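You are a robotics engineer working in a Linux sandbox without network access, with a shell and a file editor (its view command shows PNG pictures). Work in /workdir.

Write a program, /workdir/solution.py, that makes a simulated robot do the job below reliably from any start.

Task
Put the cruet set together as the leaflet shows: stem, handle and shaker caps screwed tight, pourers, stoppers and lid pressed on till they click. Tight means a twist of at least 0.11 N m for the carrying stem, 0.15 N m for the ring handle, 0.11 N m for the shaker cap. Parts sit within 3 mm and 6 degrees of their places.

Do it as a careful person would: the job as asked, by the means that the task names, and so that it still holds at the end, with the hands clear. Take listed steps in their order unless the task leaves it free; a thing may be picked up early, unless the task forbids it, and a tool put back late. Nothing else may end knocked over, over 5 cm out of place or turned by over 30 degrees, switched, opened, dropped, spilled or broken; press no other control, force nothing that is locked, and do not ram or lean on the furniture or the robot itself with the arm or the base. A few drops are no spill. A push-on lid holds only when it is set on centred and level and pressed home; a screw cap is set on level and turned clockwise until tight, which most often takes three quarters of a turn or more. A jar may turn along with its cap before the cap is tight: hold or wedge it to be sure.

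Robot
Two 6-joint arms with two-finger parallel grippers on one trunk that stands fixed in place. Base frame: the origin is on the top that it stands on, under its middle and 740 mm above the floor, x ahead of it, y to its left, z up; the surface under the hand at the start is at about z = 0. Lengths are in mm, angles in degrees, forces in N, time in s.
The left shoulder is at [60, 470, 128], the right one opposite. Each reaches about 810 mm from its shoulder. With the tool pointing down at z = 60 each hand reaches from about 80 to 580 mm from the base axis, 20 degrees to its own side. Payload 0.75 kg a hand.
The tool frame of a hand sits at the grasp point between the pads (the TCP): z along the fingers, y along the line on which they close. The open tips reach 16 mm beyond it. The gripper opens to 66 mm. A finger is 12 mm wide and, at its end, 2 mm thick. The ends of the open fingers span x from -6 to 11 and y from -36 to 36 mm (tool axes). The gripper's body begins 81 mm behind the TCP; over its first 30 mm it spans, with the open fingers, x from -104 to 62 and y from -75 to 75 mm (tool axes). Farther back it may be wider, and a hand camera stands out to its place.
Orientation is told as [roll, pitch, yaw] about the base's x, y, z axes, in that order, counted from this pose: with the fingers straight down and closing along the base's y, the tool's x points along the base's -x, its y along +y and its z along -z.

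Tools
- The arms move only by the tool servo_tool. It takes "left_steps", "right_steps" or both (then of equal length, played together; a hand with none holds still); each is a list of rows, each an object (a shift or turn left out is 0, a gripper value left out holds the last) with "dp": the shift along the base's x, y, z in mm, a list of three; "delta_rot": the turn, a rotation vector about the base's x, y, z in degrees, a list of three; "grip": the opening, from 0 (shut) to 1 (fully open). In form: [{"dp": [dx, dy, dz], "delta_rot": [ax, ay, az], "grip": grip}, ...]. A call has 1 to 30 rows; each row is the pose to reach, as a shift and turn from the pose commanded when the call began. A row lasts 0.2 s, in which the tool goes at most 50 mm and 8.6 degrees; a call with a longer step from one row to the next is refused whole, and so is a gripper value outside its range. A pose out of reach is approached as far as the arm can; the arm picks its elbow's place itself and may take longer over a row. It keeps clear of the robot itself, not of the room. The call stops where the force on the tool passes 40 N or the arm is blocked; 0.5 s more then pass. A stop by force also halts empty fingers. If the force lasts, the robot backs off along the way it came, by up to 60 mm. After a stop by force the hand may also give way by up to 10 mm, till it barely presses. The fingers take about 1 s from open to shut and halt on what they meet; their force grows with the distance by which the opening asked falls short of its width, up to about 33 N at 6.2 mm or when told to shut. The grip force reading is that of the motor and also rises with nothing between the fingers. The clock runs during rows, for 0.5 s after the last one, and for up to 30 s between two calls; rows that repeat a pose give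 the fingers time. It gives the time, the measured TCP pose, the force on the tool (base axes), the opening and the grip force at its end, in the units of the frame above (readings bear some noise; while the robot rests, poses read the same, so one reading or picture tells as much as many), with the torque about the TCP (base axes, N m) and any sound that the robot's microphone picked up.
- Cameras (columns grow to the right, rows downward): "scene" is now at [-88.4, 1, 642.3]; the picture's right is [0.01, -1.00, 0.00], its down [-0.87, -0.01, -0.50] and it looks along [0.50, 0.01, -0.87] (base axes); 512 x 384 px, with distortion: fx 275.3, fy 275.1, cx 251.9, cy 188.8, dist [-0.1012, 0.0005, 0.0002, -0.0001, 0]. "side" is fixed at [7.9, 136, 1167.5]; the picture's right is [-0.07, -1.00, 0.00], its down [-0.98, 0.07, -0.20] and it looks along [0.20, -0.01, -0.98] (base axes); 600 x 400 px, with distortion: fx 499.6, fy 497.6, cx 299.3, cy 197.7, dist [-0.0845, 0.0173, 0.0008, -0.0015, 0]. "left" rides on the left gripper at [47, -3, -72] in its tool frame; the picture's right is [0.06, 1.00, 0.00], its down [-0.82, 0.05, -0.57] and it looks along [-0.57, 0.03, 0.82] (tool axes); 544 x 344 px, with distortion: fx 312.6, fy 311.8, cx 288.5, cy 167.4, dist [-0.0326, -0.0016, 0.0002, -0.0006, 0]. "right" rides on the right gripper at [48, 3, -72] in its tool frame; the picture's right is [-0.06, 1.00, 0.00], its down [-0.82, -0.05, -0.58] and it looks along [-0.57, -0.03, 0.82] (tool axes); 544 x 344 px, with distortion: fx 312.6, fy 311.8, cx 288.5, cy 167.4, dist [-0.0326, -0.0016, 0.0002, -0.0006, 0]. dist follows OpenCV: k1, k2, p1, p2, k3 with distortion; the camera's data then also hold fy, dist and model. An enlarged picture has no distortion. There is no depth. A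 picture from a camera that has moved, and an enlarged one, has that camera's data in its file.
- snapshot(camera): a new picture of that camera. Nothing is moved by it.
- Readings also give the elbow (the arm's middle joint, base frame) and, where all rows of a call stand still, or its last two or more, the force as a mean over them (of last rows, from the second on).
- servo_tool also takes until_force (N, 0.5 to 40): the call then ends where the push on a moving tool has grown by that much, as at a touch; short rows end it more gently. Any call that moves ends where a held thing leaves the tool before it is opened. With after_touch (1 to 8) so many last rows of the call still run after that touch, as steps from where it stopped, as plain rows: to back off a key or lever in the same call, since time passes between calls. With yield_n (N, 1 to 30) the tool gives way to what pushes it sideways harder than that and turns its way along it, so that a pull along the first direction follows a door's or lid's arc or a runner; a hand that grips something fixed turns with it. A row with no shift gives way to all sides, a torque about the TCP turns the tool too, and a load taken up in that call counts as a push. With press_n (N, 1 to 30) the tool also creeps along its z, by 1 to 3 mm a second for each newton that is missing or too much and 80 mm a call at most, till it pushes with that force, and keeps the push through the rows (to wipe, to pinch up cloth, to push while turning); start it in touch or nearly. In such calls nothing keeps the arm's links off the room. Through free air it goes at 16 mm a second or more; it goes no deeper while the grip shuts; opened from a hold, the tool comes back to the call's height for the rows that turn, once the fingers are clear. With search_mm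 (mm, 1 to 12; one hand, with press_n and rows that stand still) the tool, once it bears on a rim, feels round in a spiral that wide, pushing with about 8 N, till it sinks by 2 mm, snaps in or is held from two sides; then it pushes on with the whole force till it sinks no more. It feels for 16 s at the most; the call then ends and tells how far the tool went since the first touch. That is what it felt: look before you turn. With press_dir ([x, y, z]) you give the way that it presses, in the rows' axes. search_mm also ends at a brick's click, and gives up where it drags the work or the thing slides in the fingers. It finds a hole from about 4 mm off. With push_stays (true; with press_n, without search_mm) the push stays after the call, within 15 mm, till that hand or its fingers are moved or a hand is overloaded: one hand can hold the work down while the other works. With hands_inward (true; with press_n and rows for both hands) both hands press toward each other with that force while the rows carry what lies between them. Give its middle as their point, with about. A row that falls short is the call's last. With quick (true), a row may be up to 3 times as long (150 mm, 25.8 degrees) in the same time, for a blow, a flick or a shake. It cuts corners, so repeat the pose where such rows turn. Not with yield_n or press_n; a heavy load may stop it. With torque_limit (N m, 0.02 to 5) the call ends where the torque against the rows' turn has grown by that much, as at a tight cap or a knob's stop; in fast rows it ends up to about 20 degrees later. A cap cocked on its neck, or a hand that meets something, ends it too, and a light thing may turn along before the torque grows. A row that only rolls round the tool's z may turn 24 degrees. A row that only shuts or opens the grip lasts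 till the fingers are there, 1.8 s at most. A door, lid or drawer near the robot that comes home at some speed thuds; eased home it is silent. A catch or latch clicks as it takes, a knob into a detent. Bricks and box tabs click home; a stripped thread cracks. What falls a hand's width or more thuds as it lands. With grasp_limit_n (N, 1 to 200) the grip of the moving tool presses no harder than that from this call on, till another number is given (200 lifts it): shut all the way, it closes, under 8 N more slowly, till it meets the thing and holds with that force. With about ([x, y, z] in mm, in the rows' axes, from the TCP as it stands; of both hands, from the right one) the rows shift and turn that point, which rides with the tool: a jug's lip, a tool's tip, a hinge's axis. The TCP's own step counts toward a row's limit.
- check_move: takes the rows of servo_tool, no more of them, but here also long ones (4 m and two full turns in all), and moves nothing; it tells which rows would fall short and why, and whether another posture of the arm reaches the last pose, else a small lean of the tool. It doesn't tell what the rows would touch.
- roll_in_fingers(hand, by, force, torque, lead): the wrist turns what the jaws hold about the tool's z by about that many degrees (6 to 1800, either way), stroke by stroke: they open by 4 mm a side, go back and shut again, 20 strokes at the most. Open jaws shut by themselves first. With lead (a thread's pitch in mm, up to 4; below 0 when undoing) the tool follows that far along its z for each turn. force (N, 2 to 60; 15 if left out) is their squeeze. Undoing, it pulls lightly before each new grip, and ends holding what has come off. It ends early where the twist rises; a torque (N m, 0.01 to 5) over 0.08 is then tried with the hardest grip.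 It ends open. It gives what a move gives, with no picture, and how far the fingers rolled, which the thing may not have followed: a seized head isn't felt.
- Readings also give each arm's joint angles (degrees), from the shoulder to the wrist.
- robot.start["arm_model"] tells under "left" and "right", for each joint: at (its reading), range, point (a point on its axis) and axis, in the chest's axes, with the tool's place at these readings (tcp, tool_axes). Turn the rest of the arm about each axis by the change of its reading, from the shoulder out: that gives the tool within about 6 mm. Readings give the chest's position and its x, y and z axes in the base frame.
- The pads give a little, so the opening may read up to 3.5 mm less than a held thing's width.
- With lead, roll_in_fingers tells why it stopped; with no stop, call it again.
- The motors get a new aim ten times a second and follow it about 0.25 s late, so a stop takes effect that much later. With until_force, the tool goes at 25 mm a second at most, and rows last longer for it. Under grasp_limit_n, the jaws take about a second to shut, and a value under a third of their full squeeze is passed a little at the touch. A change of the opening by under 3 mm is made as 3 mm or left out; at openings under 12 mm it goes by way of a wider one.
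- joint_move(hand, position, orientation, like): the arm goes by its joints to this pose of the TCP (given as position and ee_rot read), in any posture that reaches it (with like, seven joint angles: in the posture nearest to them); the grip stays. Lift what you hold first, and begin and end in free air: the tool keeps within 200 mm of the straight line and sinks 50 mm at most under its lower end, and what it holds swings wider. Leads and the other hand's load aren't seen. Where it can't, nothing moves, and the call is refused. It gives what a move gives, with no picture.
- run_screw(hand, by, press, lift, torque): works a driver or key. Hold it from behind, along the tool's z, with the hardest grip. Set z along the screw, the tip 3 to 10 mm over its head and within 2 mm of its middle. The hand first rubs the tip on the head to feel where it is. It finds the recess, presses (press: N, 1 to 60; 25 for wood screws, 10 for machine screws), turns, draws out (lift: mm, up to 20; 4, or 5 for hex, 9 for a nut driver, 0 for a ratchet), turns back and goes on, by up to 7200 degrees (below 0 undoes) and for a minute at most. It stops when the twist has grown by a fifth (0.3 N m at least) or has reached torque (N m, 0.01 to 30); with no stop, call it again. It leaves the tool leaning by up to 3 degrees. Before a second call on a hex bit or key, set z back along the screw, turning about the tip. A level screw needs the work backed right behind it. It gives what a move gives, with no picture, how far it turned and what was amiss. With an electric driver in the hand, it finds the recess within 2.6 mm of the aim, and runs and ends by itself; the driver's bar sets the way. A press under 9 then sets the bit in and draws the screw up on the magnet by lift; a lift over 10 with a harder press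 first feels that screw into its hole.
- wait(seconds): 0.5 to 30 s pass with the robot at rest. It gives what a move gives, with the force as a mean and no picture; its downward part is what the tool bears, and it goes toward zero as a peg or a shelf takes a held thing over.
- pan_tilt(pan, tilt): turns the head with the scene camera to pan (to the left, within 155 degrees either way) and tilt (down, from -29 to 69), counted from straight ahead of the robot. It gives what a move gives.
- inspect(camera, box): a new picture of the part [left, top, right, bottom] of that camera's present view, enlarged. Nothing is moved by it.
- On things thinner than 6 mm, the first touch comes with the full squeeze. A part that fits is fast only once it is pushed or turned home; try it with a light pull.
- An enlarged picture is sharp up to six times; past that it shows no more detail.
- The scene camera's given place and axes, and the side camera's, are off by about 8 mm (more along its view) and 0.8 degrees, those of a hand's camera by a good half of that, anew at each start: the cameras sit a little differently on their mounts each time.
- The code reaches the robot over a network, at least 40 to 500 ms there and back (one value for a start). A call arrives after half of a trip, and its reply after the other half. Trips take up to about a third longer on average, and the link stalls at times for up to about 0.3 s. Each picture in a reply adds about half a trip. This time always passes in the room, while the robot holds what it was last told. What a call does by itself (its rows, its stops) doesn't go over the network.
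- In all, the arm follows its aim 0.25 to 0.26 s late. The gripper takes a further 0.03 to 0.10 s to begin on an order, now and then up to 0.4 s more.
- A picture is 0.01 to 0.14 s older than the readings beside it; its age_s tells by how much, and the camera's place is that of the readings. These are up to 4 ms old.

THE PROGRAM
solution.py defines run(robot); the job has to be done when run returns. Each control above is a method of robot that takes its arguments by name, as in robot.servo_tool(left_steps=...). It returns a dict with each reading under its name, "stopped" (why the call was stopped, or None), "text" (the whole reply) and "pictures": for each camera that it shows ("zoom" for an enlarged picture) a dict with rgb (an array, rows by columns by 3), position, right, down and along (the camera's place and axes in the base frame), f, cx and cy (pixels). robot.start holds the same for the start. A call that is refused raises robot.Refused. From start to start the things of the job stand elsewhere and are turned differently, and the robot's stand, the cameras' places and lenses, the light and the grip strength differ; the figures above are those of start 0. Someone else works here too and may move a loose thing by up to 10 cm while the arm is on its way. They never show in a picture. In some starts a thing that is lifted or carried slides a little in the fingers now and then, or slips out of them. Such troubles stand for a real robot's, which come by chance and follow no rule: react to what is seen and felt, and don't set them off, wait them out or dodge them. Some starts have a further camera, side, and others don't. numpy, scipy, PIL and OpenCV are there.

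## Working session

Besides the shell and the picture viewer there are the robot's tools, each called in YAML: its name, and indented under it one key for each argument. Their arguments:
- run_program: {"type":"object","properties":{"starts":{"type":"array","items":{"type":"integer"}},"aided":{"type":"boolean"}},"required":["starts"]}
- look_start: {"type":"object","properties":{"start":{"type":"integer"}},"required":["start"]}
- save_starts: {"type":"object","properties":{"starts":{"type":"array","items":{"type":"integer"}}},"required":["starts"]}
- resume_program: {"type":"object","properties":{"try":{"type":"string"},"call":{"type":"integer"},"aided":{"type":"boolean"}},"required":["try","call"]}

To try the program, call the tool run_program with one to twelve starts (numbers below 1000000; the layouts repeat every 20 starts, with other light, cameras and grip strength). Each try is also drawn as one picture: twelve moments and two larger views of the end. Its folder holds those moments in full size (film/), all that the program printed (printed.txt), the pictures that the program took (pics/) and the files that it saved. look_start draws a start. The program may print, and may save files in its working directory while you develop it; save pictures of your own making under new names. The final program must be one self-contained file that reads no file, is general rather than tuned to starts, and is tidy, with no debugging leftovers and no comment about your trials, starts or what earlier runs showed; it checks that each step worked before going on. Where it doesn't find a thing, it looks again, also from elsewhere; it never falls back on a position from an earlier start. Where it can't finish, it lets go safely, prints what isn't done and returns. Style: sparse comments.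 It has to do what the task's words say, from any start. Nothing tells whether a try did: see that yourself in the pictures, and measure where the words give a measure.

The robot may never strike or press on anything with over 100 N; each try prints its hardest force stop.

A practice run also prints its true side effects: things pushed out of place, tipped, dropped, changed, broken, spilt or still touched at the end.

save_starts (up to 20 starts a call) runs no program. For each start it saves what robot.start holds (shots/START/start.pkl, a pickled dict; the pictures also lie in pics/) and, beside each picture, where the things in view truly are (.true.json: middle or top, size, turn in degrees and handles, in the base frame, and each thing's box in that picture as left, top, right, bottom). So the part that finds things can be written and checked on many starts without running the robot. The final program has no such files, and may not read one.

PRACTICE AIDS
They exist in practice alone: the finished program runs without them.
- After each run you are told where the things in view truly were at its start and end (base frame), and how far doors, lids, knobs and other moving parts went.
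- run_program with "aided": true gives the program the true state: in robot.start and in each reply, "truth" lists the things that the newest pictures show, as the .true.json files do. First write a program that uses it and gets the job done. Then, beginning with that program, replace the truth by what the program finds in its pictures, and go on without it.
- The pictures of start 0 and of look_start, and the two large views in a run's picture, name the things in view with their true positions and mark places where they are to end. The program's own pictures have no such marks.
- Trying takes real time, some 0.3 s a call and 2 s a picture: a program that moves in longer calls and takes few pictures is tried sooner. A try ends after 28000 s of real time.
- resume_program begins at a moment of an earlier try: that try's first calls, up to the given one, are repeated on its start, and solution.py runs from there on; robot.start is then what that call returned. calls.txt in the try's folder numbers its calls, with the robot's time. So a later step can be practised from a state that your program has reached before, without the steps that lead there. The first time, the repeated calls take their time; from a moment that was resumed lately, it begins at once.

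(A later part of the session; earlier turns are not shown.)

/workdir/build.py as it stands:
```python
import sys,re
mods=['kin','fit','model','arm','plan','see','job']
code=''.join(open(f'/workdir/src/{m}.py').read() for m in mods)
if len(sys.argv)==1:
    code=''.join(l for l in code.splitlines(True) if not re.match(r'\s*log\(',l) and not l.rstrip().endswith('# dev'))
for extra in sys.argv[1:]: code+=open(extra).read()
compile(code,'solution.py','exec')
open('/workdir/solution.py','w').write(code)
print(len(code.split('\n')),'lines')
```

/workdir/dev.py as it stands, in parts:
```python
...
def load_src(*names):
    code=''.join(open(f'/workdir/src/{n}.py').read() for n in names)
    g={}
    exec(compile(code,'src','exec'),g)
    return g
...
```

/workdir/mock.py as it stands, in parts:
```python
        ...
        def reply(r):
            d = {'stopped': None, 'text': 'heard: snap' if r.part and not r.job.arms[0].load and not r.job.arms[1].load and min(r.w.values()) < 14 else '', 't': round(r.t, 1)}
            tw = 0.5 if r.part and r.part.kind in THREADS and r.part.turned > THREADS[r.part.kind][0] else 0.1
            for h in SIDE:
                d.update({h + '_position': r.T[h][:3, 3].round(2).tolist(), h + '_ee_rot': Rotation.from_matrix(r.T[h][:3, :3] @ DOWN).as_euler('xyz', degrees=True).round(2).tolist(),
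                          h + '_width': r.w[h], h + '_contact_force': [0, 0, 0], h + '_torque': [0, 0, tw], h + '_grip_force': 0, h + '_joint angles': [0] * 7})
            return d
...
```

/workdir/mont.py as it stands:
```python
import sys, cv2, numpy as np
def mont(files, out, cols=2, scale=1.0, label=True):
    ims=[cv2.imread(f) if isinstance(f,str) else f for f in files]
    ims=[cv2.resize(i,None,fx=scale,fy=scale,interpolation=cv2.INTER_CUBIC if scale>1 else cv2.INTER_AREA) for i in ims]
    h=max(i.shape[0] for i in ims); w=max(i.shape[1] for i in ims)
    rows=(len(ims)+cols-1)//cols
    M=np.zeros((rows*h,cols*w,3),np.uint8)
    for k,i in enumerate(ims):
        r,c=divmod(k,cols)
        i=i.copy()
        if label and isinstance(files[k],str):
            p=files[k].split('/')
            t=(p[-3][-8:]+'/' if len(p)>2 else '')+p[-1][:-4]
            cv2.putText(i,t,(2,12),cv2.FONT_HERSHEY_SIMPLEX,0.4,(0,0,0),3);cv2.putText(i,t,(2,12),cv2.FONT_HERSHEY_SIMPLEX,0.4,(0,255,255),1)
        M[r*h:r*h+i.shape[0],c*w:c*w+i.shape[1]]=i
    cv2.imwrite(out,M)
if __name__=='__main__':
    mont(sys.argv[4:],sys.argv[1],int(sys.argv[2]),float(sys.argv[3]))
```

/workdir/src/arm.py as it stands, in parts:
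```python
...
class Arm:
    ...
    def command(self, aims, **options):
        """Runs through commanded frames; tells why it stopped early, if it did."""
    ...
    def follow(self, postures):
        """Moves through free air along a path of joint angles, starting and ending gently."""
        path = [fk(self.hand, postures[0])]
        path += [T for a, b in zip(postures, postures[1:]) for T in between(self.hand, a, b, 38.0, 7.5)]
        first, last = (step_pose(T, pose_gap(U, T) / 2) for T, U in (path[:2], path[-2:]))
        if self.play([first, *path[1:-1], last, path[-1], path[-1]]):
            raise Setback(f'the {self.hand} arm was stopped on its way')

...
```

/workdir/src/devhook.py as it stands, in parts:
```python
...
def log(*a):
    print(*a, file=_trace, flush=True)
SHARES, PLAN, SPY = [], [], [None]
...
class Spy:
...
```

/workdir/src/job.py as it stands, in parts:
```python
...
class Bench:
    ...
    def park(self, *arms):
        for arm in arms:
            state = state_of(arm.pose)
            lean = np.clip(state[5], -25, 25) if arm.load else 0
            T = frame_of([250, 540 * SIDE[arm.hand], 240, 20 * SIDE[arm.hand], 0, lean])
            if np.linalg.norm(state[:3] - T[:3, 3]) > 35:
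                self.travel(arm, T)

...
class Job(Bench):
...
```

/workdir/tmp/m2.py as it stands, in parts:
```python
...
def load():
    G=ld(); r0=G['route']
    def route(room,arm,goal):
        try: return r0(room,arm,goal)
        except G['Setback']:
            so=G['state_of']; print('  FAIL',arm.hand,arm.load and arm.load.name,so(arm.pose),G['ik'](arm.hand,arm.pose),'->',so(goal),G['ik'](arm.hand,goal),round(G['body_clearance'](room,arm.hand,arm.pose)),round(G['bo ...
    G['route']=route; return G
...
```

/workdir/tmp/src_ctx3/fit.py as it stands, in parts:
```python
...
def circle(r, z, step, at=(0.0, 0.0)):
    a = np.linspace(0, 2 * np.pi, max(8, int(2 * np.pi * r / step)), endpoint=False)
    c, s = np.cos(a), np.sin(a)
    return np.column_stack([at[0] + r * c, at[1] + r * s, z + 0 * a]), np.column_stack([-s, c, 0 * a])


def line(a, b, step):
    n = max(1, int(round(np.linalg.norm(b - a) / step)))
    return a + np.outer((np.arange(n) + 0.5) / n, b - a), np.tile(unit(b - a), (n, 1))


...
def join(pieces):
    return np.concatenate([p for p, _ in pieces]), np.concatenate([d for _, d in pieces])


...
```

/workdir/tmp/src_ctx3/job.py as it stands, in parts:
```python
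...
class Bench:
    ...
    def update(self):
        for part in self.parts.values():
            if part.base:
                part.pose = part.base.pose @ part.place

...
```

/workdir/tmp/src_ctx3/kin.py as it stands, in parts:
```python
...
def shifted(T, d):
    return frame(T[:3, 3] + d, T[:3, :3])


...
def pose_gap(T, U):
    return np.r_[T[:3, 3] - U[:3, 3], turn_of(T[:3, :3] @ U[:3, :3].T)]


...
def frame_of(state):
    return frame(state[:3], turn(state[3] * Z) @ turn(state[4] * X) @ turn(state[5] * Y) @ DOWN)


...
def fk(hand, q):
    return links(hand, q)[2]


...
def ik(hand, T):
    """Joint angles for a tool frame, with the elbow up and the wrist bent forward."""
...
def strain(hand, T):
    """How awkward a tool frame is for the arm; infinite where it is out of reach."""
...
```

```bash
cd /workdir && cat > exp/f1.py <<'EOF'
def run(robot):
    robot = SPY[0] = Spy(robot)
    job = Job(robot); rng = np.random.default_rng(3); out = []
    job.park(*job.arms)
    arm = job.arms[0]; arm.SAG = arm.sag = np.zeros(6)
    for p, state in enumerate(([200, -40, 215, -75, 0, -5], [330, 220, 215, 30, 0, 10], [260, 0, 260, -150, 0, 65])):
        T = frame_of(state); q0 = ik('left', T); log(q0, strain('left', T))
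        arm.follow([ik('left', arm.pose), q0]); q = q0.copy()
        for k in range(48):
            mode = 'zzjjjs'[k % 6]; n = int(rng.integers(2, 7)); last = q
            if mode == 'z':
                q = ik('left', shifted(fk('left', q), np.clip(rng.uniform(-20, 20) - 0.7 * (fk('left', q) - T)[2, 3], -25, 25) * Z))
            elif mode == 'j':
                q = q0 + 0.5 * (q - q0) + rng.normal(0, 1, 6) * [0.6, 0.9, 0.8, 0.6, 0.6, 0.8]
            rows = [fk('left', x) for x in np.linspace(last, q, n + 1)[1:]] + [fk('left', q)]
            arm.command(rows)
            out.append((p, mode, n, q, ik('left', arm.read), arm.reply['left_joint angles'], arm.reply['left_contact_force'], arm.read, arm.reply['t']))
    pickle.dump(out, open('fric.pkl', 'wb'))
EOF
python3 build.py src/devhook.py exp/f1.py
```

```text
1884 lines
```

run_program:
  starts: [0,1]

```text
start 0: the program ran to its end; ended at 250 s after 152 calls; force stops 0; side effects: none; picture: runs/021_start0/film.png
truly, at the start (base frame, mm): cruet block middle [259.0, -60.0, 23.0], turned 4.0 degrees; oil cruet middle [357.0, 249.0, 57.0], turned -87.0 degrees; vinegar cruet middle [376.0, -329.0, 50.0], turned -82.0 degrees; salt shaker middle [197.0, 257.0, 35.0], turned -87.0 degrees; pepper shaker middle [220.0, -367.0, 35.0], turned -82.0 degrees; toothpick pot middle [203.0, 135.0, 39.0], turned -87.0 degrees; carrying stem middle [377.0, 145.0, 69.0], turned -87.0 degrees; ring handle middle [377.0, -228.0, 34.0], turned -82.0 degrees; oil pourer middle [277.0, 260.0, 24.0], turned -87.0 degrees; oil stopper middle [280.0, 200.0, 15.0], turned -87.0 degrees; vinegar pourer middle [277.0, -315.0, 17.0], turned -122.0 degrees; vinegar stopper middle [320.0, -310.0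, 12.0], turned 105.0 degrees; shaker cap middle [200.0, 197.0, 11.0], turned -87.0 degrees; shaker cap middle [212.0, -308.0, 11.0], turned -82.0 degrees; toothpick lid middle [203.0, -247.0, 14.0], turned -82.0 degrees; parts tray middle [285.0, 201.0, 9.0], turned -87.0 degrees
truly, at the end (base frame, mm): cruet block middle [259.0, -60.0, 23.0], turned 4.0 degrees; oil cruet middle [357.0, 249.0, 57.0], turned -87.0 degrees; vinegar cruet middle [376.0, -329.0, 50.0], turned -82.0 degrees; salt shaker middle [197.0, 257.0, 35.0], turned -87.0 degrees; pepper shaker middle [220.0, -367.0, 35.0], turned -82.0 degrees; toothpick pot middle [203.0, 135.0, 39.0], turned -87.0 degrees; carrying stem middle [377.0, 145.0, 69.0], turned -87.0 degrees; ring handle middle [377.0, -228.0, 34.0], turned -82.0 degrees; oil pourer middle [277.0, 260.0, 24.0], turned -87.0 degrees; oil stopper middle [280.0, 200.0, 15.0], turned -87.0 degrees; vinegar pourer middle [277.0, -315.0, 17.0], turned -122.0 degrees; vinegar stopper middle [320.0, -310.0, 12.0], turned 105.0 degrees; shaker cap middle [200.0, 197.0, 11.0], turned -87.0 degrees; shaker cap middle [212.0, -308.0, 11.0], turned -82.0 degrees; toothpick lid middle [203.0, -247.0, 14.0], turned -82.0 degrees; parts tray middle [285.0, 201.0, 9.0], turned -87.0 degrees

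start 1: the program ran to its end; ended at 296 s after 152 calls; force stops 0; side effects: none; picture: runs/021_start1/film.png
truly, at the start (base frame, mm): cruet block middle [278.0, -37.0, 23.0], turned -88.0 degrees; oil cruet middle [355.0, 245.0, 57.0], turned -90.0 degrees; vinegar cruet middle [373.0, -315.0, 50.0], turned -88.0 degrees; salt shaker middle [195.0, 260.0, 35.0], turned -90.0 degrees; pepper shaker middle [214.0, -336.0, 35.0], turned -88.0 degrees; toothpick pot middle [195.0, 138.0, 39.0], turned -90.0 degrees; carrying stem middle [370.0, 140.0, 69.0], turned -90.0 degrees; ring handle middle [384.0, -214.0, 34.0], turned -88.0 degrees; oil pourer middle [275.0, 260.0, 24.0], turned -90.0 degrees; oil stopper middle [311.0, 171.0, 12.0], turned -174.0 degrees; vinegar pourer middle [262.0, -280.0, 17.0], turned -13.0 degrees; vinegar stopper middle [314.0, -293.0, 12.0], turned -124.0 degrees; shaker cap middle [195.0, 200.0, 11.0], turned -90.0 degrees; shaker cap middle [211.0, -276.0, 11.0], turned -88.0 degrees; toothpick lid middle [209.0, -214.0, 14.0], turned -88.0 degrees; parts tray middle [296.0, -273.0, 9.0], turned -88.0 degrees
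truly, at the end (base frame, mm): cruet block middle [278.0, -37.0, 23.0], turned -88.0 degrees; oil cruet middle [355.0, 245.0, 57.0], turned -90.0 degrees; vinegar cruet middle [373.0, -315.0, 50.0], turned -88.0 degrees; salt shaker middle [195.0, 260.0, 35.0], turned -90.0 degrees; pepper shaker middle [214.0, -336.0, 35.0], turned -88.0 degrees; toothpick pot middle [195.0, 138.0, 39.0], turned -90.0 degrees; carrying stem middle [370.0, 140.0, 69.0], turned -90.0 degrees; ring handle middle [384.0, -214.0, 34.0], turned -88.0 degrees; oil pourer middle [275.0, 260.0, 24.0], turned -90.0 degrees; oil stopper middle [311.0, 171.0, 12.0], turned -174.0 degrees; vinegar pourer middle [262.0, -280.0, 17.0], turned -13.0 degrees; vinegar stopper middle [314.0, -293.0, 12.0], turned -124.0 degrees; shaker cap middle [195.0, 200.0, 11.0], turned -90.0 degrees; shaker cap middle [211.0, -276.0, 11.0], turned -88.0 degrees; toothpick lid middle [209.0, -214.0, 14.0], turned -88.0 degrees; parts tray middle [280.0, 200.0, 9.0], turned -90.0 degrees
```

```bash
cd /workdir && cat > tmp/f.py <<'EOF'
from dev import *
for s in (0,1):
    D=pickle.load(open(f'runs/021_start{s}/fric.pkl','rb'))
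    W,H=260,200
    im=np.full((3*H,6*W,3),255,np.uint8)
    for p in range(3):
        d=[x for x in D if x[0]==p]
        qc=np.array([x[3] for x in d]); qa=np.array([x[4] for x in d])
        dq=np.diff(qa,axis=0); lag=(qc-qa)[1:]
        txt=[]
        for j in range(6):
            up=lag[dq[:,j]>0.25,j]; dn=lag[dq[:,j]<-0.25,j]
            txt.append(f'{up.mean():.2f}±{up.std():.2f}/{dn.mean():.2f}±{dn.std():.2f}')
            ox,oy=j*W+W//2,p*H+H//2
            cv2.line(im,(j*W+5,oy),(j*W+W-5,oy),(200,200,200)); cv2.line(im,(ox,p*H+5),(ox,p*H+H-5),(200,200,200))
            for k in range(len(dq)):
                col={'z':(255,0,0),'j':(0,0,0),'s':(0,0,255)}[d[k+1][1]]
                cv2.circle(im,(int(ox+np.clip(dq[k,j],-2,2)*60),int(oy-lag[k,j]*60)),2,col,-1)
        print(s,p,'  '.join(txt))
        st=[k for k in range(len(dq)) if d[k+1][1]=='s']
        print('   still: tip moves',np.round([np.linalg.norm(d[k+1][7][:3,3]-d[k][7][:3,3]) for k in st],1),'dq rms',np.sqrt((dq[st]**2).mean(0)))
    cv2.imwrite(f'tmp/fr{s}.png',im)
mont([cv2.imread('tmp/fr0.png'),cv2.imread('tmp/fr1.png')],'tmp/a.png',1,0.9)
EOF
python3 - < tmp/f.py
```

```text
0 0 0.24±0.03/-0.33±0.11  -0.41±0.36/-2.02±0.25  -0.13±0.50/-1.17±0.57  0.11±0.17/0.01±0.11  0.16±0.31/-0.16±0.30  0.30±0.12/-0.26±0.15
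   still: tip moves [0.1 0.7 0.5 0.5 0.3 0.2 0.6 0.2] dq rms [0.02 0.06 0.07 0.   0.06 0.03]
0 1 0.33±0.00/-0.33±0.07  -0.30±0.06/-1.25±0.08  -0.11±0.22/-0.98±0.22  0.24±0.10/-0.04±0.10  0.08±0.17/-0.10±0.25  0.20±0.12/-0.21±0.12
   still: tip moves [0.2 0.2 0.1 0.4 0.2 0.3 0.2 0.5] dq rms [0.03 0.03 0.04 0.02 0.04 0.07]
0 2 0.32±0.05/-0.39±0.06  -0.57±1.22/-1.36±0.62  -1.16±1.09/-1.15±2.05  -0.48±0.29/-0.57±0.63  0.13±0.42/0.14±0.18  -0.45±0.54/-0.32±1.23
   still: tip moves [0.2 0.7 0.5 0.2 0.1 1.4 0.3 0.2] dq rms [0.02 0.19 0.38 0.1  0.11 0.18]
1 0 0.16±0.04/-0.24±0.03  -0.47±0.16/-2.02±0.14  -0.22±0.28/-0.98±0.39  0.09±0.15/-0.04±0.11  0.11±0.25/-0.13±0.21  0.29±0.10/-0.40±0.07
   still: tip moves [0.3 0.3 0.6 0.1 0.4 0.4 0.7 0.2] dq rms [0.02 0.08 0.15 0.   0.1  0.02]
1 1 0.25±0.06/-0.23±0.06  -0.19±0.10/-1.57±0.04  -0.01±0.17/-0.99±0.05  0.21±0.13/-0.09±0.11  0.18±0.10/-0.10±0.18  0.24±0.14/-0.36±0.12
   still: tip moves [0.2 0.2 0.1 0.6 0.4 0.1 0.3 0.9] dq rms [0.02 0.04 0.04 0.02 0.05 0.05]
1 2 0.23±0.05/-0.22±0.03  0.11±1.36/-1.33±0.58  -1.51±0.93/-2.40±2.27  -0.57±0.23/-1.08±0.70  0.43±0.36/0.17±0.26  -0.49±0.57/-1.07±1.32
   still: tip moves [3.1 0.1 0.1 0.2 0.2 0.4 0.3 0.3] dq rms [0.02 0.15 0.23 0.1  0.09 0.11]
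```

View /workdir/tmp/a.png

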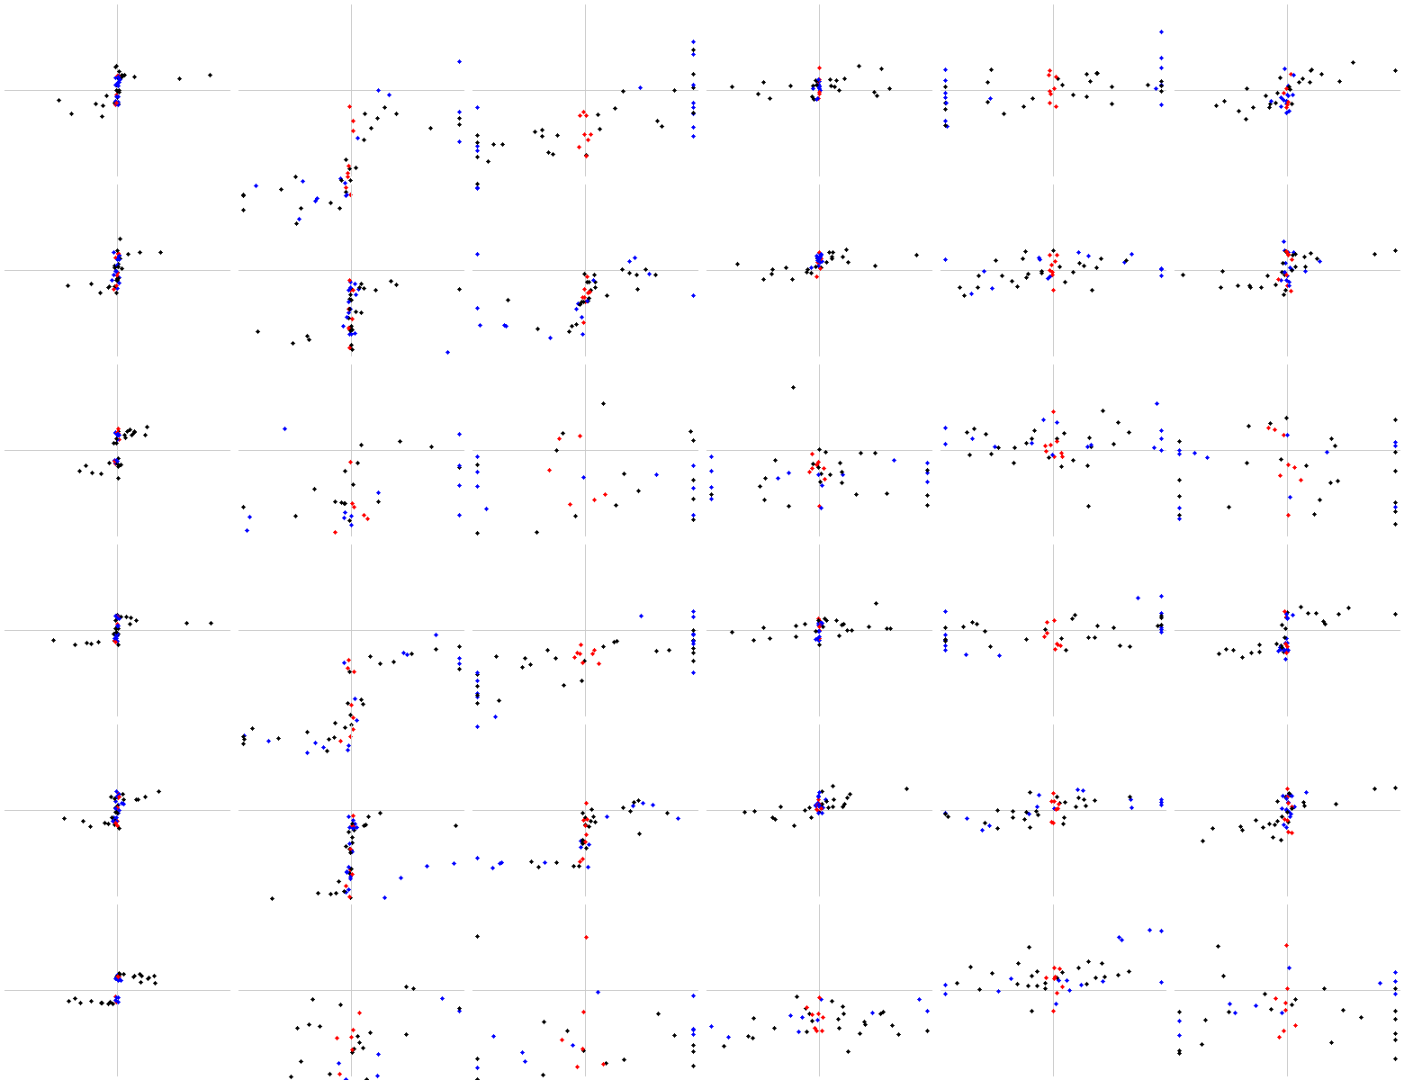

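```bash
cd /workdir && grep -v "^#" runs/021_start0/trace.txt | head; cat > tmp/f2.py <<'EOF'
from dev import *
G=load_src('kin'); globals().update(G)
for s in (0,1):
    D=pickle.load(open(f'runs/021_start{s}/fric.pkl','rb'))
    for p in range(3):
        d=[x for x in D if x[0]==p]
        qc=np.array([x[3] for x in d]); qa=np.array([x[4] for x in d]); qj=np.array([x[5] for x in d])[:,[0,1,3,4,5,6]]
        def pred(x): return np.clip(qa[:-1],qc[1:]+x[:6]-abs(x[6:]),qc[1:]+x[:6]+abs(x[6:]))
        def res(x): return np.array([pose_gap(fk('left',q),e[7])*[1,1,1,2,2,2] for q,e in zip(pred(x),d[1:])])
        x=optimize.least_squares(lambda x:res(x).ravel(),np.r_[0,1,.5,0,0,0,.25,.6,.4,.1,.15,.25],loss='soft_l1').x
        r=res(x)/[1,1,1,2,2,2]
        print(s,p,'sag',x[:6],'band',abs(x[6:]),'rms',np.sqrt((r**2).mean(0)), 'joint-ik',(qj-qa).std(0))
        if s==1 and p==0:
            for k in range(24): print(d[k+1][1],d[k+1][2],'dqc',qc[k+1]-qc[k],'dqa',qa[k+1]-qa[k],'res',r[k])
EOF
python3 - < tmp/f2.py
```

```text
[74.6 34.9 40.8  0.  99.3 -0.4] 1.4372132582623915
[37.8  3.8 88.4  9.3 91.6 67.7] 0.0
[ 85.6  51.5  23.8 -69.3 119.1 -93.6] inf
0 0 sag [-0.02  1.22  0.67 -0.01 -0.02 -0.01] band [0.29 0.66 0.34 0.13 0.03 0.29] rms [0.62 0.61 1.32 0.21 0.11 0.12] joint-ik [0.03 0.07 0.14 0.04 0.07 0.04]
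0 1 sag [-0.02  0.82  0.56 -0.1   0.04 -0.  ] band [0.35 0.47 0.47 0.13 0.16 0.28] rms [0.48 0.46 0.74 0.1  0.12 0.11] joint-ik [0.03 0.04 0.05 0.03 0.04 0.05]
0 2 sag [0.03 1.4  0.57 0.33 0.04 0.05] band [0.37 0.66 0.38 0.09 0.08 0.17] rms [0.47 0.58 2.51 0.29 0.12 0.13] joint-ik [0.03 0.25 0.48 0.14 0.1  0.27]
1 0 sag [ 0.01  1.31  0.53 -0.01  0.07  0.05] band [0.24 0.73 0.32 0.13 0.05 0.33] rms [0.46 0.47 1.11 0.14 0.09 0.08] joint-ik [0.03 0.1  0.17 0.04 0.1  0.04]
z 2 dqc [ 0.    1.81 -7.01  0.    5.2   0.  ] dqa [-0.    0.97 -5.99 -0.    4.82 -0.01] res [-0.07  0.2   0.18  0.15  0.04  0.01]
j 6 dqc [-0.27 -0.67  0.11 -0.14 -1.77  2.66] dqa [ 0.03  0.2  -0.54  0.   -1.15  2.22] res [ 0.16  0.36  0.12 -0.06 -0.02  0.02]
j 4 dqc [ 0.27 -0.46  1.45 -0.33 -1.   -1.64] dqa [-0.03  0.01  1.32 -0.42 -1.42 -0.99] res [-0.97  0.14  0.97 -0.02  0.19 -0.06]
j 5 dqc [-0.14  0.95  0.79  0.25  1.06 -0.07] dqa [-0.01 -0.03  0.6   0.15  1.13 -0.19] res [-0.27  0.11 -0.38  0.08  0.07  0.11]
s 3 dqc [0. 0. 0. 0. 0. 0.] dqa [-0.   -0.06  0.17  0.   -0.11 -0.  ] res [-0.18  0.08  0.22  0.06  0.05 -0.01]
z 2 dqc [ 0.    2.2  -7.29 -0.    5.09 -0.02] dqa [-0.    1.58 -5.88 -0.    4.6  -0.03] res [-0.07 -0.3   0.1   0.2   0.09  0.02]
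z 3 dqc [ 0.   -1.11  3.47  0.   -2.36  0.01] dqa [ 0.    0.08  2.48  0.01 -2.07  0.02] res [-0.21  0.44  3.72 -0.21 -0.03 -0.02]
j 3 dqc [-0.09 -1.15  3.26 -0.42 -1.93  0.24] dqa [-0.05 -0.41  2.66  0.01 -1.66 -0.03] res [-0.07  0.64 -0.2   0.23 -0.09  0.02]
j 4 dqc [ 0.46 -0.27  1.37 -1.38 -0.18 -1.35] dqa [ 0.07 -0.31  1.55 -1.6  -0.14 -0.82] res [-0.39 -0.1   0.43 -0.    0.07 -0.15]
j 3 dqc [ 0.05  0.41 -0.21  0.36 -0.69  0.05] dqa [ 0.01 -0.   -0.01  0.1  -0.49 -0.05] res [-0.67 -0.39 -0.07 -0.07  0.06 -0.09]
s 6 dqc [0. 0. 0. 0. 0. 0.] dqa [ 0.01  0.05 -0.15 -0.    0.1   0.01] res [-0.56 -0.31 -0.3  -0.08  0.05 -0.09]
z 3 dqc [ 0.    2.22 -7.5  -0.03  5.28 -0.15] dqa [ 0.01  1.04 -6.7   0.06  4.96 -0.03] res [-0.01 -0.73  0.72 -0.16 -0.07 -0.18]
z 2 dqc [ 0.   -1.74  5.72  0.03 -3.97  0.12] dqa [ 0.04 -0.04  4.56  0.04 -3.72 -0.04] res [ 0.15  0.16  0.32 -0.06 -0.04  0.01]
j 6 dqc [-0.26 -1.5   1.61  1.18 -1.14 -0.54] dqa [ 0.02 -1.82  2.11  1.26 -1.5  -0.52] res [ 0.57 -0.05 -0.1   0.13 -0.07  0.02]
j 4 dqc [ 0.13 -2.16  0.89  0.54 -1.43  0.4 ] dqa [ 0.03 -1.97  0.54  0.45 -1.27 -0.09] res [ 0.21  0.37 -0.17  0.11  0.02  0.12]
j 3 dqc [ 0.38 -0.67 -0.84  0.4   0.96 -1.57] dqa [ 0.18 -0.43 -0.69  0.52  1.23 -1.13] res [ 0.22  0.51 -0.54  0.04 -0.13  0.05]
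s 4 dqc [0. 0. 0. 0. 0. 0.] dqa [ 0.   -0.2   0.25  0.   -0.16  0.  ] res [ 0.03 -0.56  1.51 -0.27 -0.08 -0.01]
z 5 dqc [ 0.   -1.04  3.76 -0.   -2.72 -0.02] dqa [ 0.01 -0.81  2.9   0.01 -2.49 -0.01] res [-0.11  0.51 -0.16 -0.04 -0.02  0.01]
z 5 dqc [ 0.   -1.66  7.69 -0.   -6.03 -0.05] dqa [-0.03 -1.98  8.19 -0.   -6.2  -0.08] res [-0.12 -0.53 -0.47 -0.04 -0.01  0.01]
j 4 dqc [-0.98  3.17 -6.25  0.62  4.15  0.68] dqa [-0.48  1.57 -5.31  0.61  3.86  0.01] res [ 0.69 -0.6  -0.21  0.03 -0.14  0.06]
j 3 dqc [-0.81  2.78 -1.69 -0.08  2.77  0.92] dqa [-0.78  2.72 -1.58 -0.06  2.64  0.95] res [ 0.19 -0.58 -0.21  0.05  0.08  0.01]
j 6 dqc [ 0.15 -0.85 -0.35 -1.37  0.35 -0.08] dqa [-0.05  0.22 -1.   -1.21  0.36 -0.01] res [-0.66  1.44  0.92  0.23 -0.01 -0.02]
s 5 dqc [0. 0. 0. 0. 0. 0.] dqa [-0.01  0.02 -0.05  0.    0.03 -0.01] res [-0.09  0.84 -0.13  0.24 -0.    0.01]
z 2 dqc [ 0.    0.65 -2.66 -0.    2.   -0.01] dqa [ 0.02 -0.13 -1.65  0.    1.58  0.01] res [ 0.32  0.32  2.67  0.02 -0.07  0.02]
1 1 sag [ 0.01  0.85  0.54 -0.1  -0.04  0.07] band [0.24 0.59 0.48 0.15 0.14 0.34] rms [0.36 0.39 0.47 0.11 0.13 0.1 ] joint-ik [0.03 0.04 0.04 0.04 0.05 0.05]
1 2 sag [-0.01  0.95  1.48  0.61 -0.2   0.45] band [0.23 0.66 0.26 0.1  0.02 0.15] rms [0.35 0.58 2.18 0.3  0.11 0.1 ] joint-ik [0.04 0.19 0.4  0.11 0.1  0.22]
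```

```bash
cd /workdir && awk '/CHECKPOINT ring/,0' runs/020_start142/trace.txt | grep -v "^#" | grep -v "survey\|SURVEY" | cut -c1-190 | head -75
```

```text
CHECKPOINT ring call 1339 t 2611.5
   seek pepper cap 0.3 (array([355.9,  87.5,   0. ]), array([ 0., -0.,  1.])) <pepper cap 385,33 z65-80 y164 t0 err [-29.1  54.5 -65.7]>
CHOOSE ring right 10 0.4 1.1 1.2 [ 470.  -252.5   24.   -90.2    0.    10. ] [363.1 -62.6 175.5 -81.8   0.   10. ]
   fit 211 RING call 1349 share 0.57 n 134 moved [-3.1 -0.5  0.5 -0.   0.2 -0.8] at [ 466.9 -249.4    4.1]
   found [-3.1 -0.5  0.5  0.   0.  -0.8] <ring 467,-248 z4-64 y-91 t0 err [-0.1 -1.4  0.1]>
   fit 212 RING call 1359 share 0.68 n 87 moved [-1.2  0.5 -0.1  0.3  1.  -1.6] at [ 466.7 -248.7    3.6]
   fit 213 RING call 1361 share 0.63 n 89 moved [-0.5 -0.6 -0.   0.8  0.5  0.2] at [ 459.4 -251.    18.7]
   fit 214 RING call 1363 share 0.63 n 91 moved [-0.2  0.7  0.4  0.5  0.2  0.1] at [360.9 -58.7 186.7]
   fit 215 STEM call 1364 share 0.67 n 147 moved [-1.6 -0.8  0.2 -0.  -0.1  0. ] at [361.  -59.8  35.2]
   above 0 [-0.  0.] [-0.5  0.5 13.3]
   peck 0 [-0.9  0.3  7. ] mouth 10.0 across [1.  0.2 0. ]
   fit 216 RING call 1372 share 0.63 n 92 moved [-0.   0.4  0.1  1.   0.1  0.1] at [357.8 -60.4 178.6]
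   above 1 [ 0.4 -0.5] [-0.2 -0.7 14.9]
   peck 1 [-0.3 -0.2  9.8] mouth 10.0 across [1.  0.2 0. ]
   fit 217 RING call 1377 share 0.60 n 90 moved [0.  0.3 0.  0.6 0.  0. ] at [357.4 -60.6 173.5]
   above 2 [-0.6 -0. ] [-0.1 -0.4 12.6]
   peck 2 [-0.3 -0.2  9.7] mouth 10.0 across [1.  0.2 0. ]
   fit 218 RING call 1386 share 0.59 n 91 moved [ 0.  -0.2  0.  -0.3 -0.   0. ] at [357.8 -61.7 174.7]
   above 3 [0.5 0.9] [ 1.   1.2 13.2]
   peck 3 [ 1.1  1.4 10. ] mouth 10.0 across [1.  0.2 0. ]
   fit 219 RING call 1393 share 0.65 n 71 moved [-0.2  0.5  2.4 -2.   0.4 -0.6] at [359.5 -59.3 187.7]
   fit 220 STEM call 1394 share 0.65 n 160 moved [ 0.1 -0.  -0.1  0.1 -0.1 -0. ] at [360.8 -59.8  34.9]
   above 4 [ 0.1 -1.5] [ 0.  -2.2 12.6]
   peck 4 [ 0.3 -1.7 12.6] mouth 10.0 across [1.  0.2 0. ]
   fit 221 RING call 1399 share 0.67 n 71 moved [ 0.2  0.2 -0.2 -0.  -0.1  0.1] at [358.4 -63.7 173.7]
   above 5 [-0.8  1.3] [-0.9  1.2 14.3]
   peck 5 [-1.2  1.7  6.3] mouth 10.0 across [1.  0.2 0. ]
   seated ring pecks 6 [-1.   1.9  6.2] [-0. -0.  1.]
   fit 222 RING call 1406 share 0.68 n 160 moved [ 0.   0.3 -0.9 -0.  -0.2  1.5] at [360.7 -59.7 160.2]
   placed ring 0.68 [0.  0.3 5.3] <ring 359,-59 z159-219 y-81 t0 err [ 1.6 -0.7  1.2]> <stem 359,-59 z35-165 y-151 t0 err [ 1.7 -1.  -0. ]>
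SCREW ring 4.2 right 0 [[204.0, -96.0]] [360.2 -60.5 182.2  43.7   0.  -10. ]
   fit 223 RING call 1409 share 0.73 n 240 moved [ 1.5  0.4 -1.7  0.  -0.2  1.6] at [362.2 -59.6 159.5]
   look [362.2 -59.6 159.5] 99 <ring 359,-59 z159-219 y-81 t0 err [ 3.2 -0.6  2.2]> <block 342,-27 z0-46 y-152 t0 err [ 3.  -0.9 -0. ]>
   fit 224 RING call 1418 share 0.69 n 137 moved [-0.7  0.1 -0.6  0.1 -0.5 -0.7] at [361.5 -59.5 160.6]
   look [361.4 -59.5 160.6] 99 <ring 359,-59 z159-219 y-81 t0 err [ 2.4 -0.5  2.2]> <block 342,-27 z0-46 y-152 t0 err [ 2.3 -0.9 -0. ]>
   stroke 100 100 twist 0.12 [ 0.7 -0.4  0.9] 
   stroke 96 196 twist 0.11 [-0.  -1.2  0.6] 
   fit 225 RING call 1427 share 0.60 n 132 moved [-0.3 -0.6  0.9 -0.  -0.3  0.5] at [361.1 -60.1 159.3]
   look [361.1 -60.1 159.3] -96 <ring 359,-59 z159-218 y84 t0 err [ 2.1 -1.1 -0.5]> <block 342,-27 z0-46 y-152 t0 err [ 1.9 -1.5 -0. ]>
   stroke 100 296 twist 0.12 [ 0.3  0.4 -1.9] 
   stroke 79 375 twist 0.09 [ 0.2 -0.1 -2.1] 
   fit 226 RING call 1436 share 0.66 n 134 moved [ 0.3  0.8  0.   0.1 -0.3  1.8] at [361.4 -59.3 158. ]
   look [361.4 -59.4 158. ] 86 <ring 359,-59 z158-218 y-94 t0 err [ 2.4 -0.4 -0. ]> <block 342,-27 z0-46 y-152 t0 err [ 2.2 -0.7 -0. ]>
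   stroke 100 475 twist 0.1 [ 1.  -0.8 -3.4] 
   stroke 81 555 twist 0.14 [-0.6 -1.8 -3.3] 
   fit 227 RING call 1448 share 0.71 n 130 moved [ 0.1 -0.2 -0.   0.  -0.2  1.3] at [361.5 -59.5 157.4]
   look [361.4 -59.6 157.4] -93 <ring 359,-59 z158-218 y87 t0 err [ 2.4 -0.6 -0.5]> <block 342,-27 z0-46 y-152 t0 err [ 2.3 -0.9 -0. ]>
   stroke 100 655 twist 0.13 [-0.6 -0.2 -0.9] 
   stroke 82 737 twist 0.14 [-0.4 -0.1 -0.9] 
   fit 228 RING call 1459 share 0.68 n 131 moved [ 0.3  0.1  0.6  0.  -0.3  0.7] at [361.7 -59.5 157.6]
   look [361.7 -59.5 157.6] 86 <ring 359,-59 z157-217 y-94 t0 err [ 2.7 -0.5 -0. ]> <block 342,-27 z0-46 y-152 t0 err [ 2.5 -0.8 -0. ]>
   stroke 100 837 twist 0.11 [-1.9 -0.1  0.3] 
   stroke 81 919 twist 0.13 [-0.3  0.8  0.3] 
   fit 229 RING call 1465 share 0.68 n 127 moved [-0.   0.3 -0.2 -0.  -0.2  1.8] at [361.6 -59.1 156.3]
   look [361.6 -59.1 156.3] -94 <ring 359,-59 z157-217 y86 t0 err [ 2.6 -0.1 -0.6]> <block 342,-27 z0-46 y-152 t0 err [ 2.4 -0.5 -0. ]>
   stroke 100 1019 twist 0.13 [ 0.6 -0.9 -1.5] 
   stroke 81 1099 twist 0.1 [-0.4 -1.5 -1.7] 
   fit 230 RING call 1473 share 0.65 n 134 moved [-0.  -0.5  1.7 -0.1 -0.7 -0.1] at [361.6 -59.6 157.6]
   look [361.5 -59.6 157.6] 85 <ring 359,-59 z156-216 y-93 t0 err [ 2.5 -0.6 -0.1]> <block 342,-27 z0-46 y-152 t0 err [ 2.3 -1.  -0. ]>
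   stroke 100 1199 twist 0.1 [ 0.  -0.3  0.5] 
   stroke 82 1281 twist 0.09 [-0.3 -0.4  0.4] 
   fit 231 RING call 1482 share 0.66 n 129 moved [-0.   0.6 -0.   0.  -0.2  1.5] at [361.5 -59.  155.4]
   look [361.4 -59.  155.4] -95 <ring 359,-59 z156-216 y85 t0 err [ 2.4 -0.  -0.6]> <block 342,-27 z0-46 y-152 t0 err [ 2.3 -0.4 -0. ]>
   stroke 89 1370 twist 0.13 [ 1.1 -0.9 -4.2] 
   stroke 6 1376 twist 0.15 [ 1.1 -1.  -4.2] 
   stroke 6 1382 twist 0.15 [ 1.  -1.1 -4.2] 
   stroke 6 1388 twist 0.11 [ 1.  -1.3 -4.2] 
   stroke 6 1394 twist 0.16 [ 0.9 -1.3 -4.2] 
   stroke 6 1400 twist 0.08 [ 1.  -1.5 -4.2] 
   stroke 6 1406 twist 0.14 [ 0.9 -1.6 -4.2] 
   stroke 6 1412 twist 0.11 [ 0.8 -1.6 -4.2] 
   stroke 6 1418 twist 0.12 [ 0.4 -1.9 -4.5] 
   stroke 6 1424 twist 0.15 [ 0.2 -2.1 -4.4] 
   stroke 6 1430 twist 0.14 [ 0.4 -1.4 -4.4] 
   stroke 6 1436 twist 0.08 [ 0.1 -1.1 -4.4] 
```

```bash
cd /workdir && awk '/SCREW stem/,/CHECKPOINT oil_cruet/' runs/020_start140/trace.txt | grep -v "^#" | grep -v "  fit" | cut -c1-150 | sed 's/<block.*//' | head -40;  awk '/SCREW stem/,/CHECKPOINT oil_cruet/' runs/020_start140/trace.txt | grep "^#" | sed -n 12,24p | cut -c1-220
```

```text
SCREW stem 3.8 right 0 [[216.0, -84.0]] [254.  -27.8 102.7 -43.5   0.    0. ]
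   look [253.  -26.1  39.2] -71 <stem 256,-24 z39-169 y-158 t0 err [-3.  -2.1 -0.7]> 
   look [252.  -27.4  38.9] -71 <stem 256,-24 z39-169 y-158 t0 err [-4.  -3.4 -0.7]> 
   stroke 100 100 twist 0.11 [-3.1 -0.7 -0.5] 
   stroke 100 200 twist 0.14 [-2.  -1.1 -0.4] 
   stroke 100 300 twist 0.13 [-2.5 -2.2 -0.7] 
   look [248.7 -30.4  38.3] -11 <stem 253,-27 z38-168 y-97 t0 err [-4.3 -3.4  0.2]> 
   stroke 100 400 twist 0.1 [-3.  -0.1  1.1] 
   stroke 100 500 twist 0.16 [-1.7 -0.9  1.1] 
   stroke 100 600 twist 0.16 [-2.6 -2.7  1.1] 
   look [245.5 -33.5  37.4] 49 <stem 249,-30 z37-167 y-36 t0 err [-3.5 -3.5  0.3]> 
   stroke 100 700 twist 0.14 [-3.1  0.2  0.7] 
   stroke 100 800 twist 0.14 [-0.9 -1.2  0.7] 
   stroke 100 900 twist 0.1 [-2.4 -3.6  0.5] 
   look [242.4 -37.1  36.7] 109 <stem 246,-34 z37-167 y24 t0 err [-3.6 -3.1 -0.5]> 
   stroke 100 1000 twist 0.17 [-3.2 -3.1 -1. ] 
   stroke 100 1100 twist 0.13 [-2.5 -3.7 -1. ] 
   stroke 100 1200 twist 0.13 [-3.  -2.6 -1.1] 
   look [238.8 -40.3  35.9] 169 <stem 242,-37 z36-166 y84 t0 err [-3.2 -3.3 -0.3]> 
   stroke 100 1300 twist 0.08 [-3.4 -1.3  0.1] 
   stroke 70 1370 twist 0.14 [-1.8 -1.6 -0.1] 
   stroke 6 1376 twist 0.12 [-1.8 -1.7 -0. ] 
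   stroke 6 1382 twist 0.1 [-1.6 -1.7 -0. ] 
   stroke 6 1388 twist 0.09 [-1.7 -1.8 -0. ] 
   stroke 6 1394 twist 0.12 [-1.6 -2.   0. ] 
   stroke 6 1400 twist 0.1 [-1.6 -2.1  0. ] 
   stroke 6 1406 twist 0.12 [-1.5 -2.2  0.2] 
   stroke 6 1412 twist 0.14 [-1.5 -2.4  0.2] 
   stroke 6 1418 twist 0.23 [-1.5 -2.6 -0. ] 
   stroke 6 1424 twist 0.25 [-1.6 -2.8  0. ] 
   stroke 6 1430 twist 0.31 [-1.5 -2.9  0. ] 
   stroke 6 1436 twist 0.34 [-1.5 -2.8  0. ] 
   stroke 6 1442 twist 0.37 [-1.2 -2.9 -0.1] 
   look [236.4 -42.7  35.4] -73 <stem 239,-41 z35-165 y-151 t0 err [-2.6 -1.7 -0. ]> 
CHECKPOINT oil_cruet call 158 t 305.4
#93 t=167.8 servo_tool right n=5 [[-0.3, -0.7, -0.9], [-0.3, 0.2, 0.0]]  -> p=[254.4, -19.0, 107.3] r=[1.3, 0.0, -44.9] F=[1.1, 0.8, 3.7] M=[-0.05, 0.06, 0.09] w=25.0 g=0.1 
#94 t=168.8 servo_tool right n=2 [[0.0, 0.1, -6.0], [0.0, 0.0, 0.0]]  -> p=[254.1, -19.2, 100.8] r=[1.3, 0.0, -44.9] F=[1.4, 0.7, 2.8] M=[-0.12, 0.06, 0.07] w=25.0 g=0.1 
#95 t=172.9 servo_tool right n=17 [[1.7, 2.9, 3.3], [-2.6, -4.0, 125.7]]  -> p=[254.3, -19.6, 99.2] r=[-0.7, -0.7, 80.9] F=[-4.3, -7.7, 0.1] M=[-0.09, -0.01, -0.06] w=25.0 g=0.0 
#96 t=177.1 servo_tool right n=17 [[-1.4, -2.4, -0.0], [-3.2, -4.7, 133.8]]  -> p=[253.1, -18.8, 97.5] r=[0.0, 1.0, -145.3] F=[1.6, 5.6, 1.6] M=[-0.09, -0.01, -0.09] w=25.0 g=0.1 
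#98 t=178.9 servo_tool right n=5 [[-1.0, -1.3, -0.0], [0.0, 0.0, 0.0]]  -> p=[253.6, -21.2, 95.0] r=[0.1, 0.8, -145.3] F=[1.5, 2.6, -0.2] M=[0.1, -0.09, -0.06] w=25.0 g=0.1 
#99 t=180.5 servo_tool right n=5 [[-2.5, 0.4, 5.2], [0.6, -0.2, 0.4]]  -> p=[252.2, -20.3, 101.2] r=[-0.2, 1.3, -145.1] F=[2.3, 7.2, 0.6] M=[-0.12, 0.03, 0.01] w=25.0 g=0.0 
#100 t=182.1 servo_tool right n=3 [0.0]  -> p=[250.4, -19.2, 101.1] r=[-0.3, 1.4, -144.9] F=[3.6, 5.3, 0.5] M=[-0.03, 0.09, -0.03] w=14.4 g=31.8 
#101 t=185.6 servo_tool right n=14 [[0.1, 1.4, -3.1], [2.2, 4.3, -99.9]] {'torque_limit': 0.3} -> p=[248.2, -19.1, 100.7] r=[-1.4, -0.7, 116.1] F=[-2.4, -6.9, -0.7] M=[0.32, -0.12, 0.11] w=14.4 g=31.8 
#102 t=189.0 servo_tool right n=14 [[2.1, -0.9, 0.4], [2.4, 3.8, -99.9]] {'torque_limit': 0.3} -> p=[251.5, -20.3, 100.4] r=[0.6, -1.1, 16.0] F=[-0.9, -2.9, 0.4] M=[0.16, -0.04, 0.14] w=14.4 g=32.2 
#103 t=192.5 servo_tool right n=14 [[-1.2, -1.9, -0.3], [2.4, 3.8, -99.9]] {'torque_limit': 0.3} -> p=[249.9, -23.2, 99.9] r=[0.7, 0.3, -84.0] F=[2.7, 6.0, 4.5] M=[-0.12, 0.04, 0.13] w=14.4 g=32.2 
#104 t=193.5 servo_tool right n=1 [0.4]  -> p=[250.0, -21.0, 100.2] r=[0.9, 0.9, -84.3] F=[1.9, 3.7, 0.6] M=[0.11, -0.02, 0.1] w=24.6 g=0.0 
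#105 t=198.1 servo_tool right n=20 [[3.3, 3.2, -2.3], [-3.6, -5.5, 149.5]]  -> p=[252.7, -18.9, 99.8] r=[-0.5, -1.2, 64.5] F=[-0.3, -1.9, 0.9] M=[-0.01, 0.06, -0.16] w=24.6 g=0.0 
#106 t=202.7 servo_tool right n=19 [[-1.8, -2.2, -0.0], [-3.6, -5.3, 149.9]]  -> p=[251.2, -21.0, 97.0] r=[0.1, 0.8, -145.3] F=[0.3, 2.6, -0.5] M=[-0.08, 0.01, -0.1] w=24.6 g=0.1 
```

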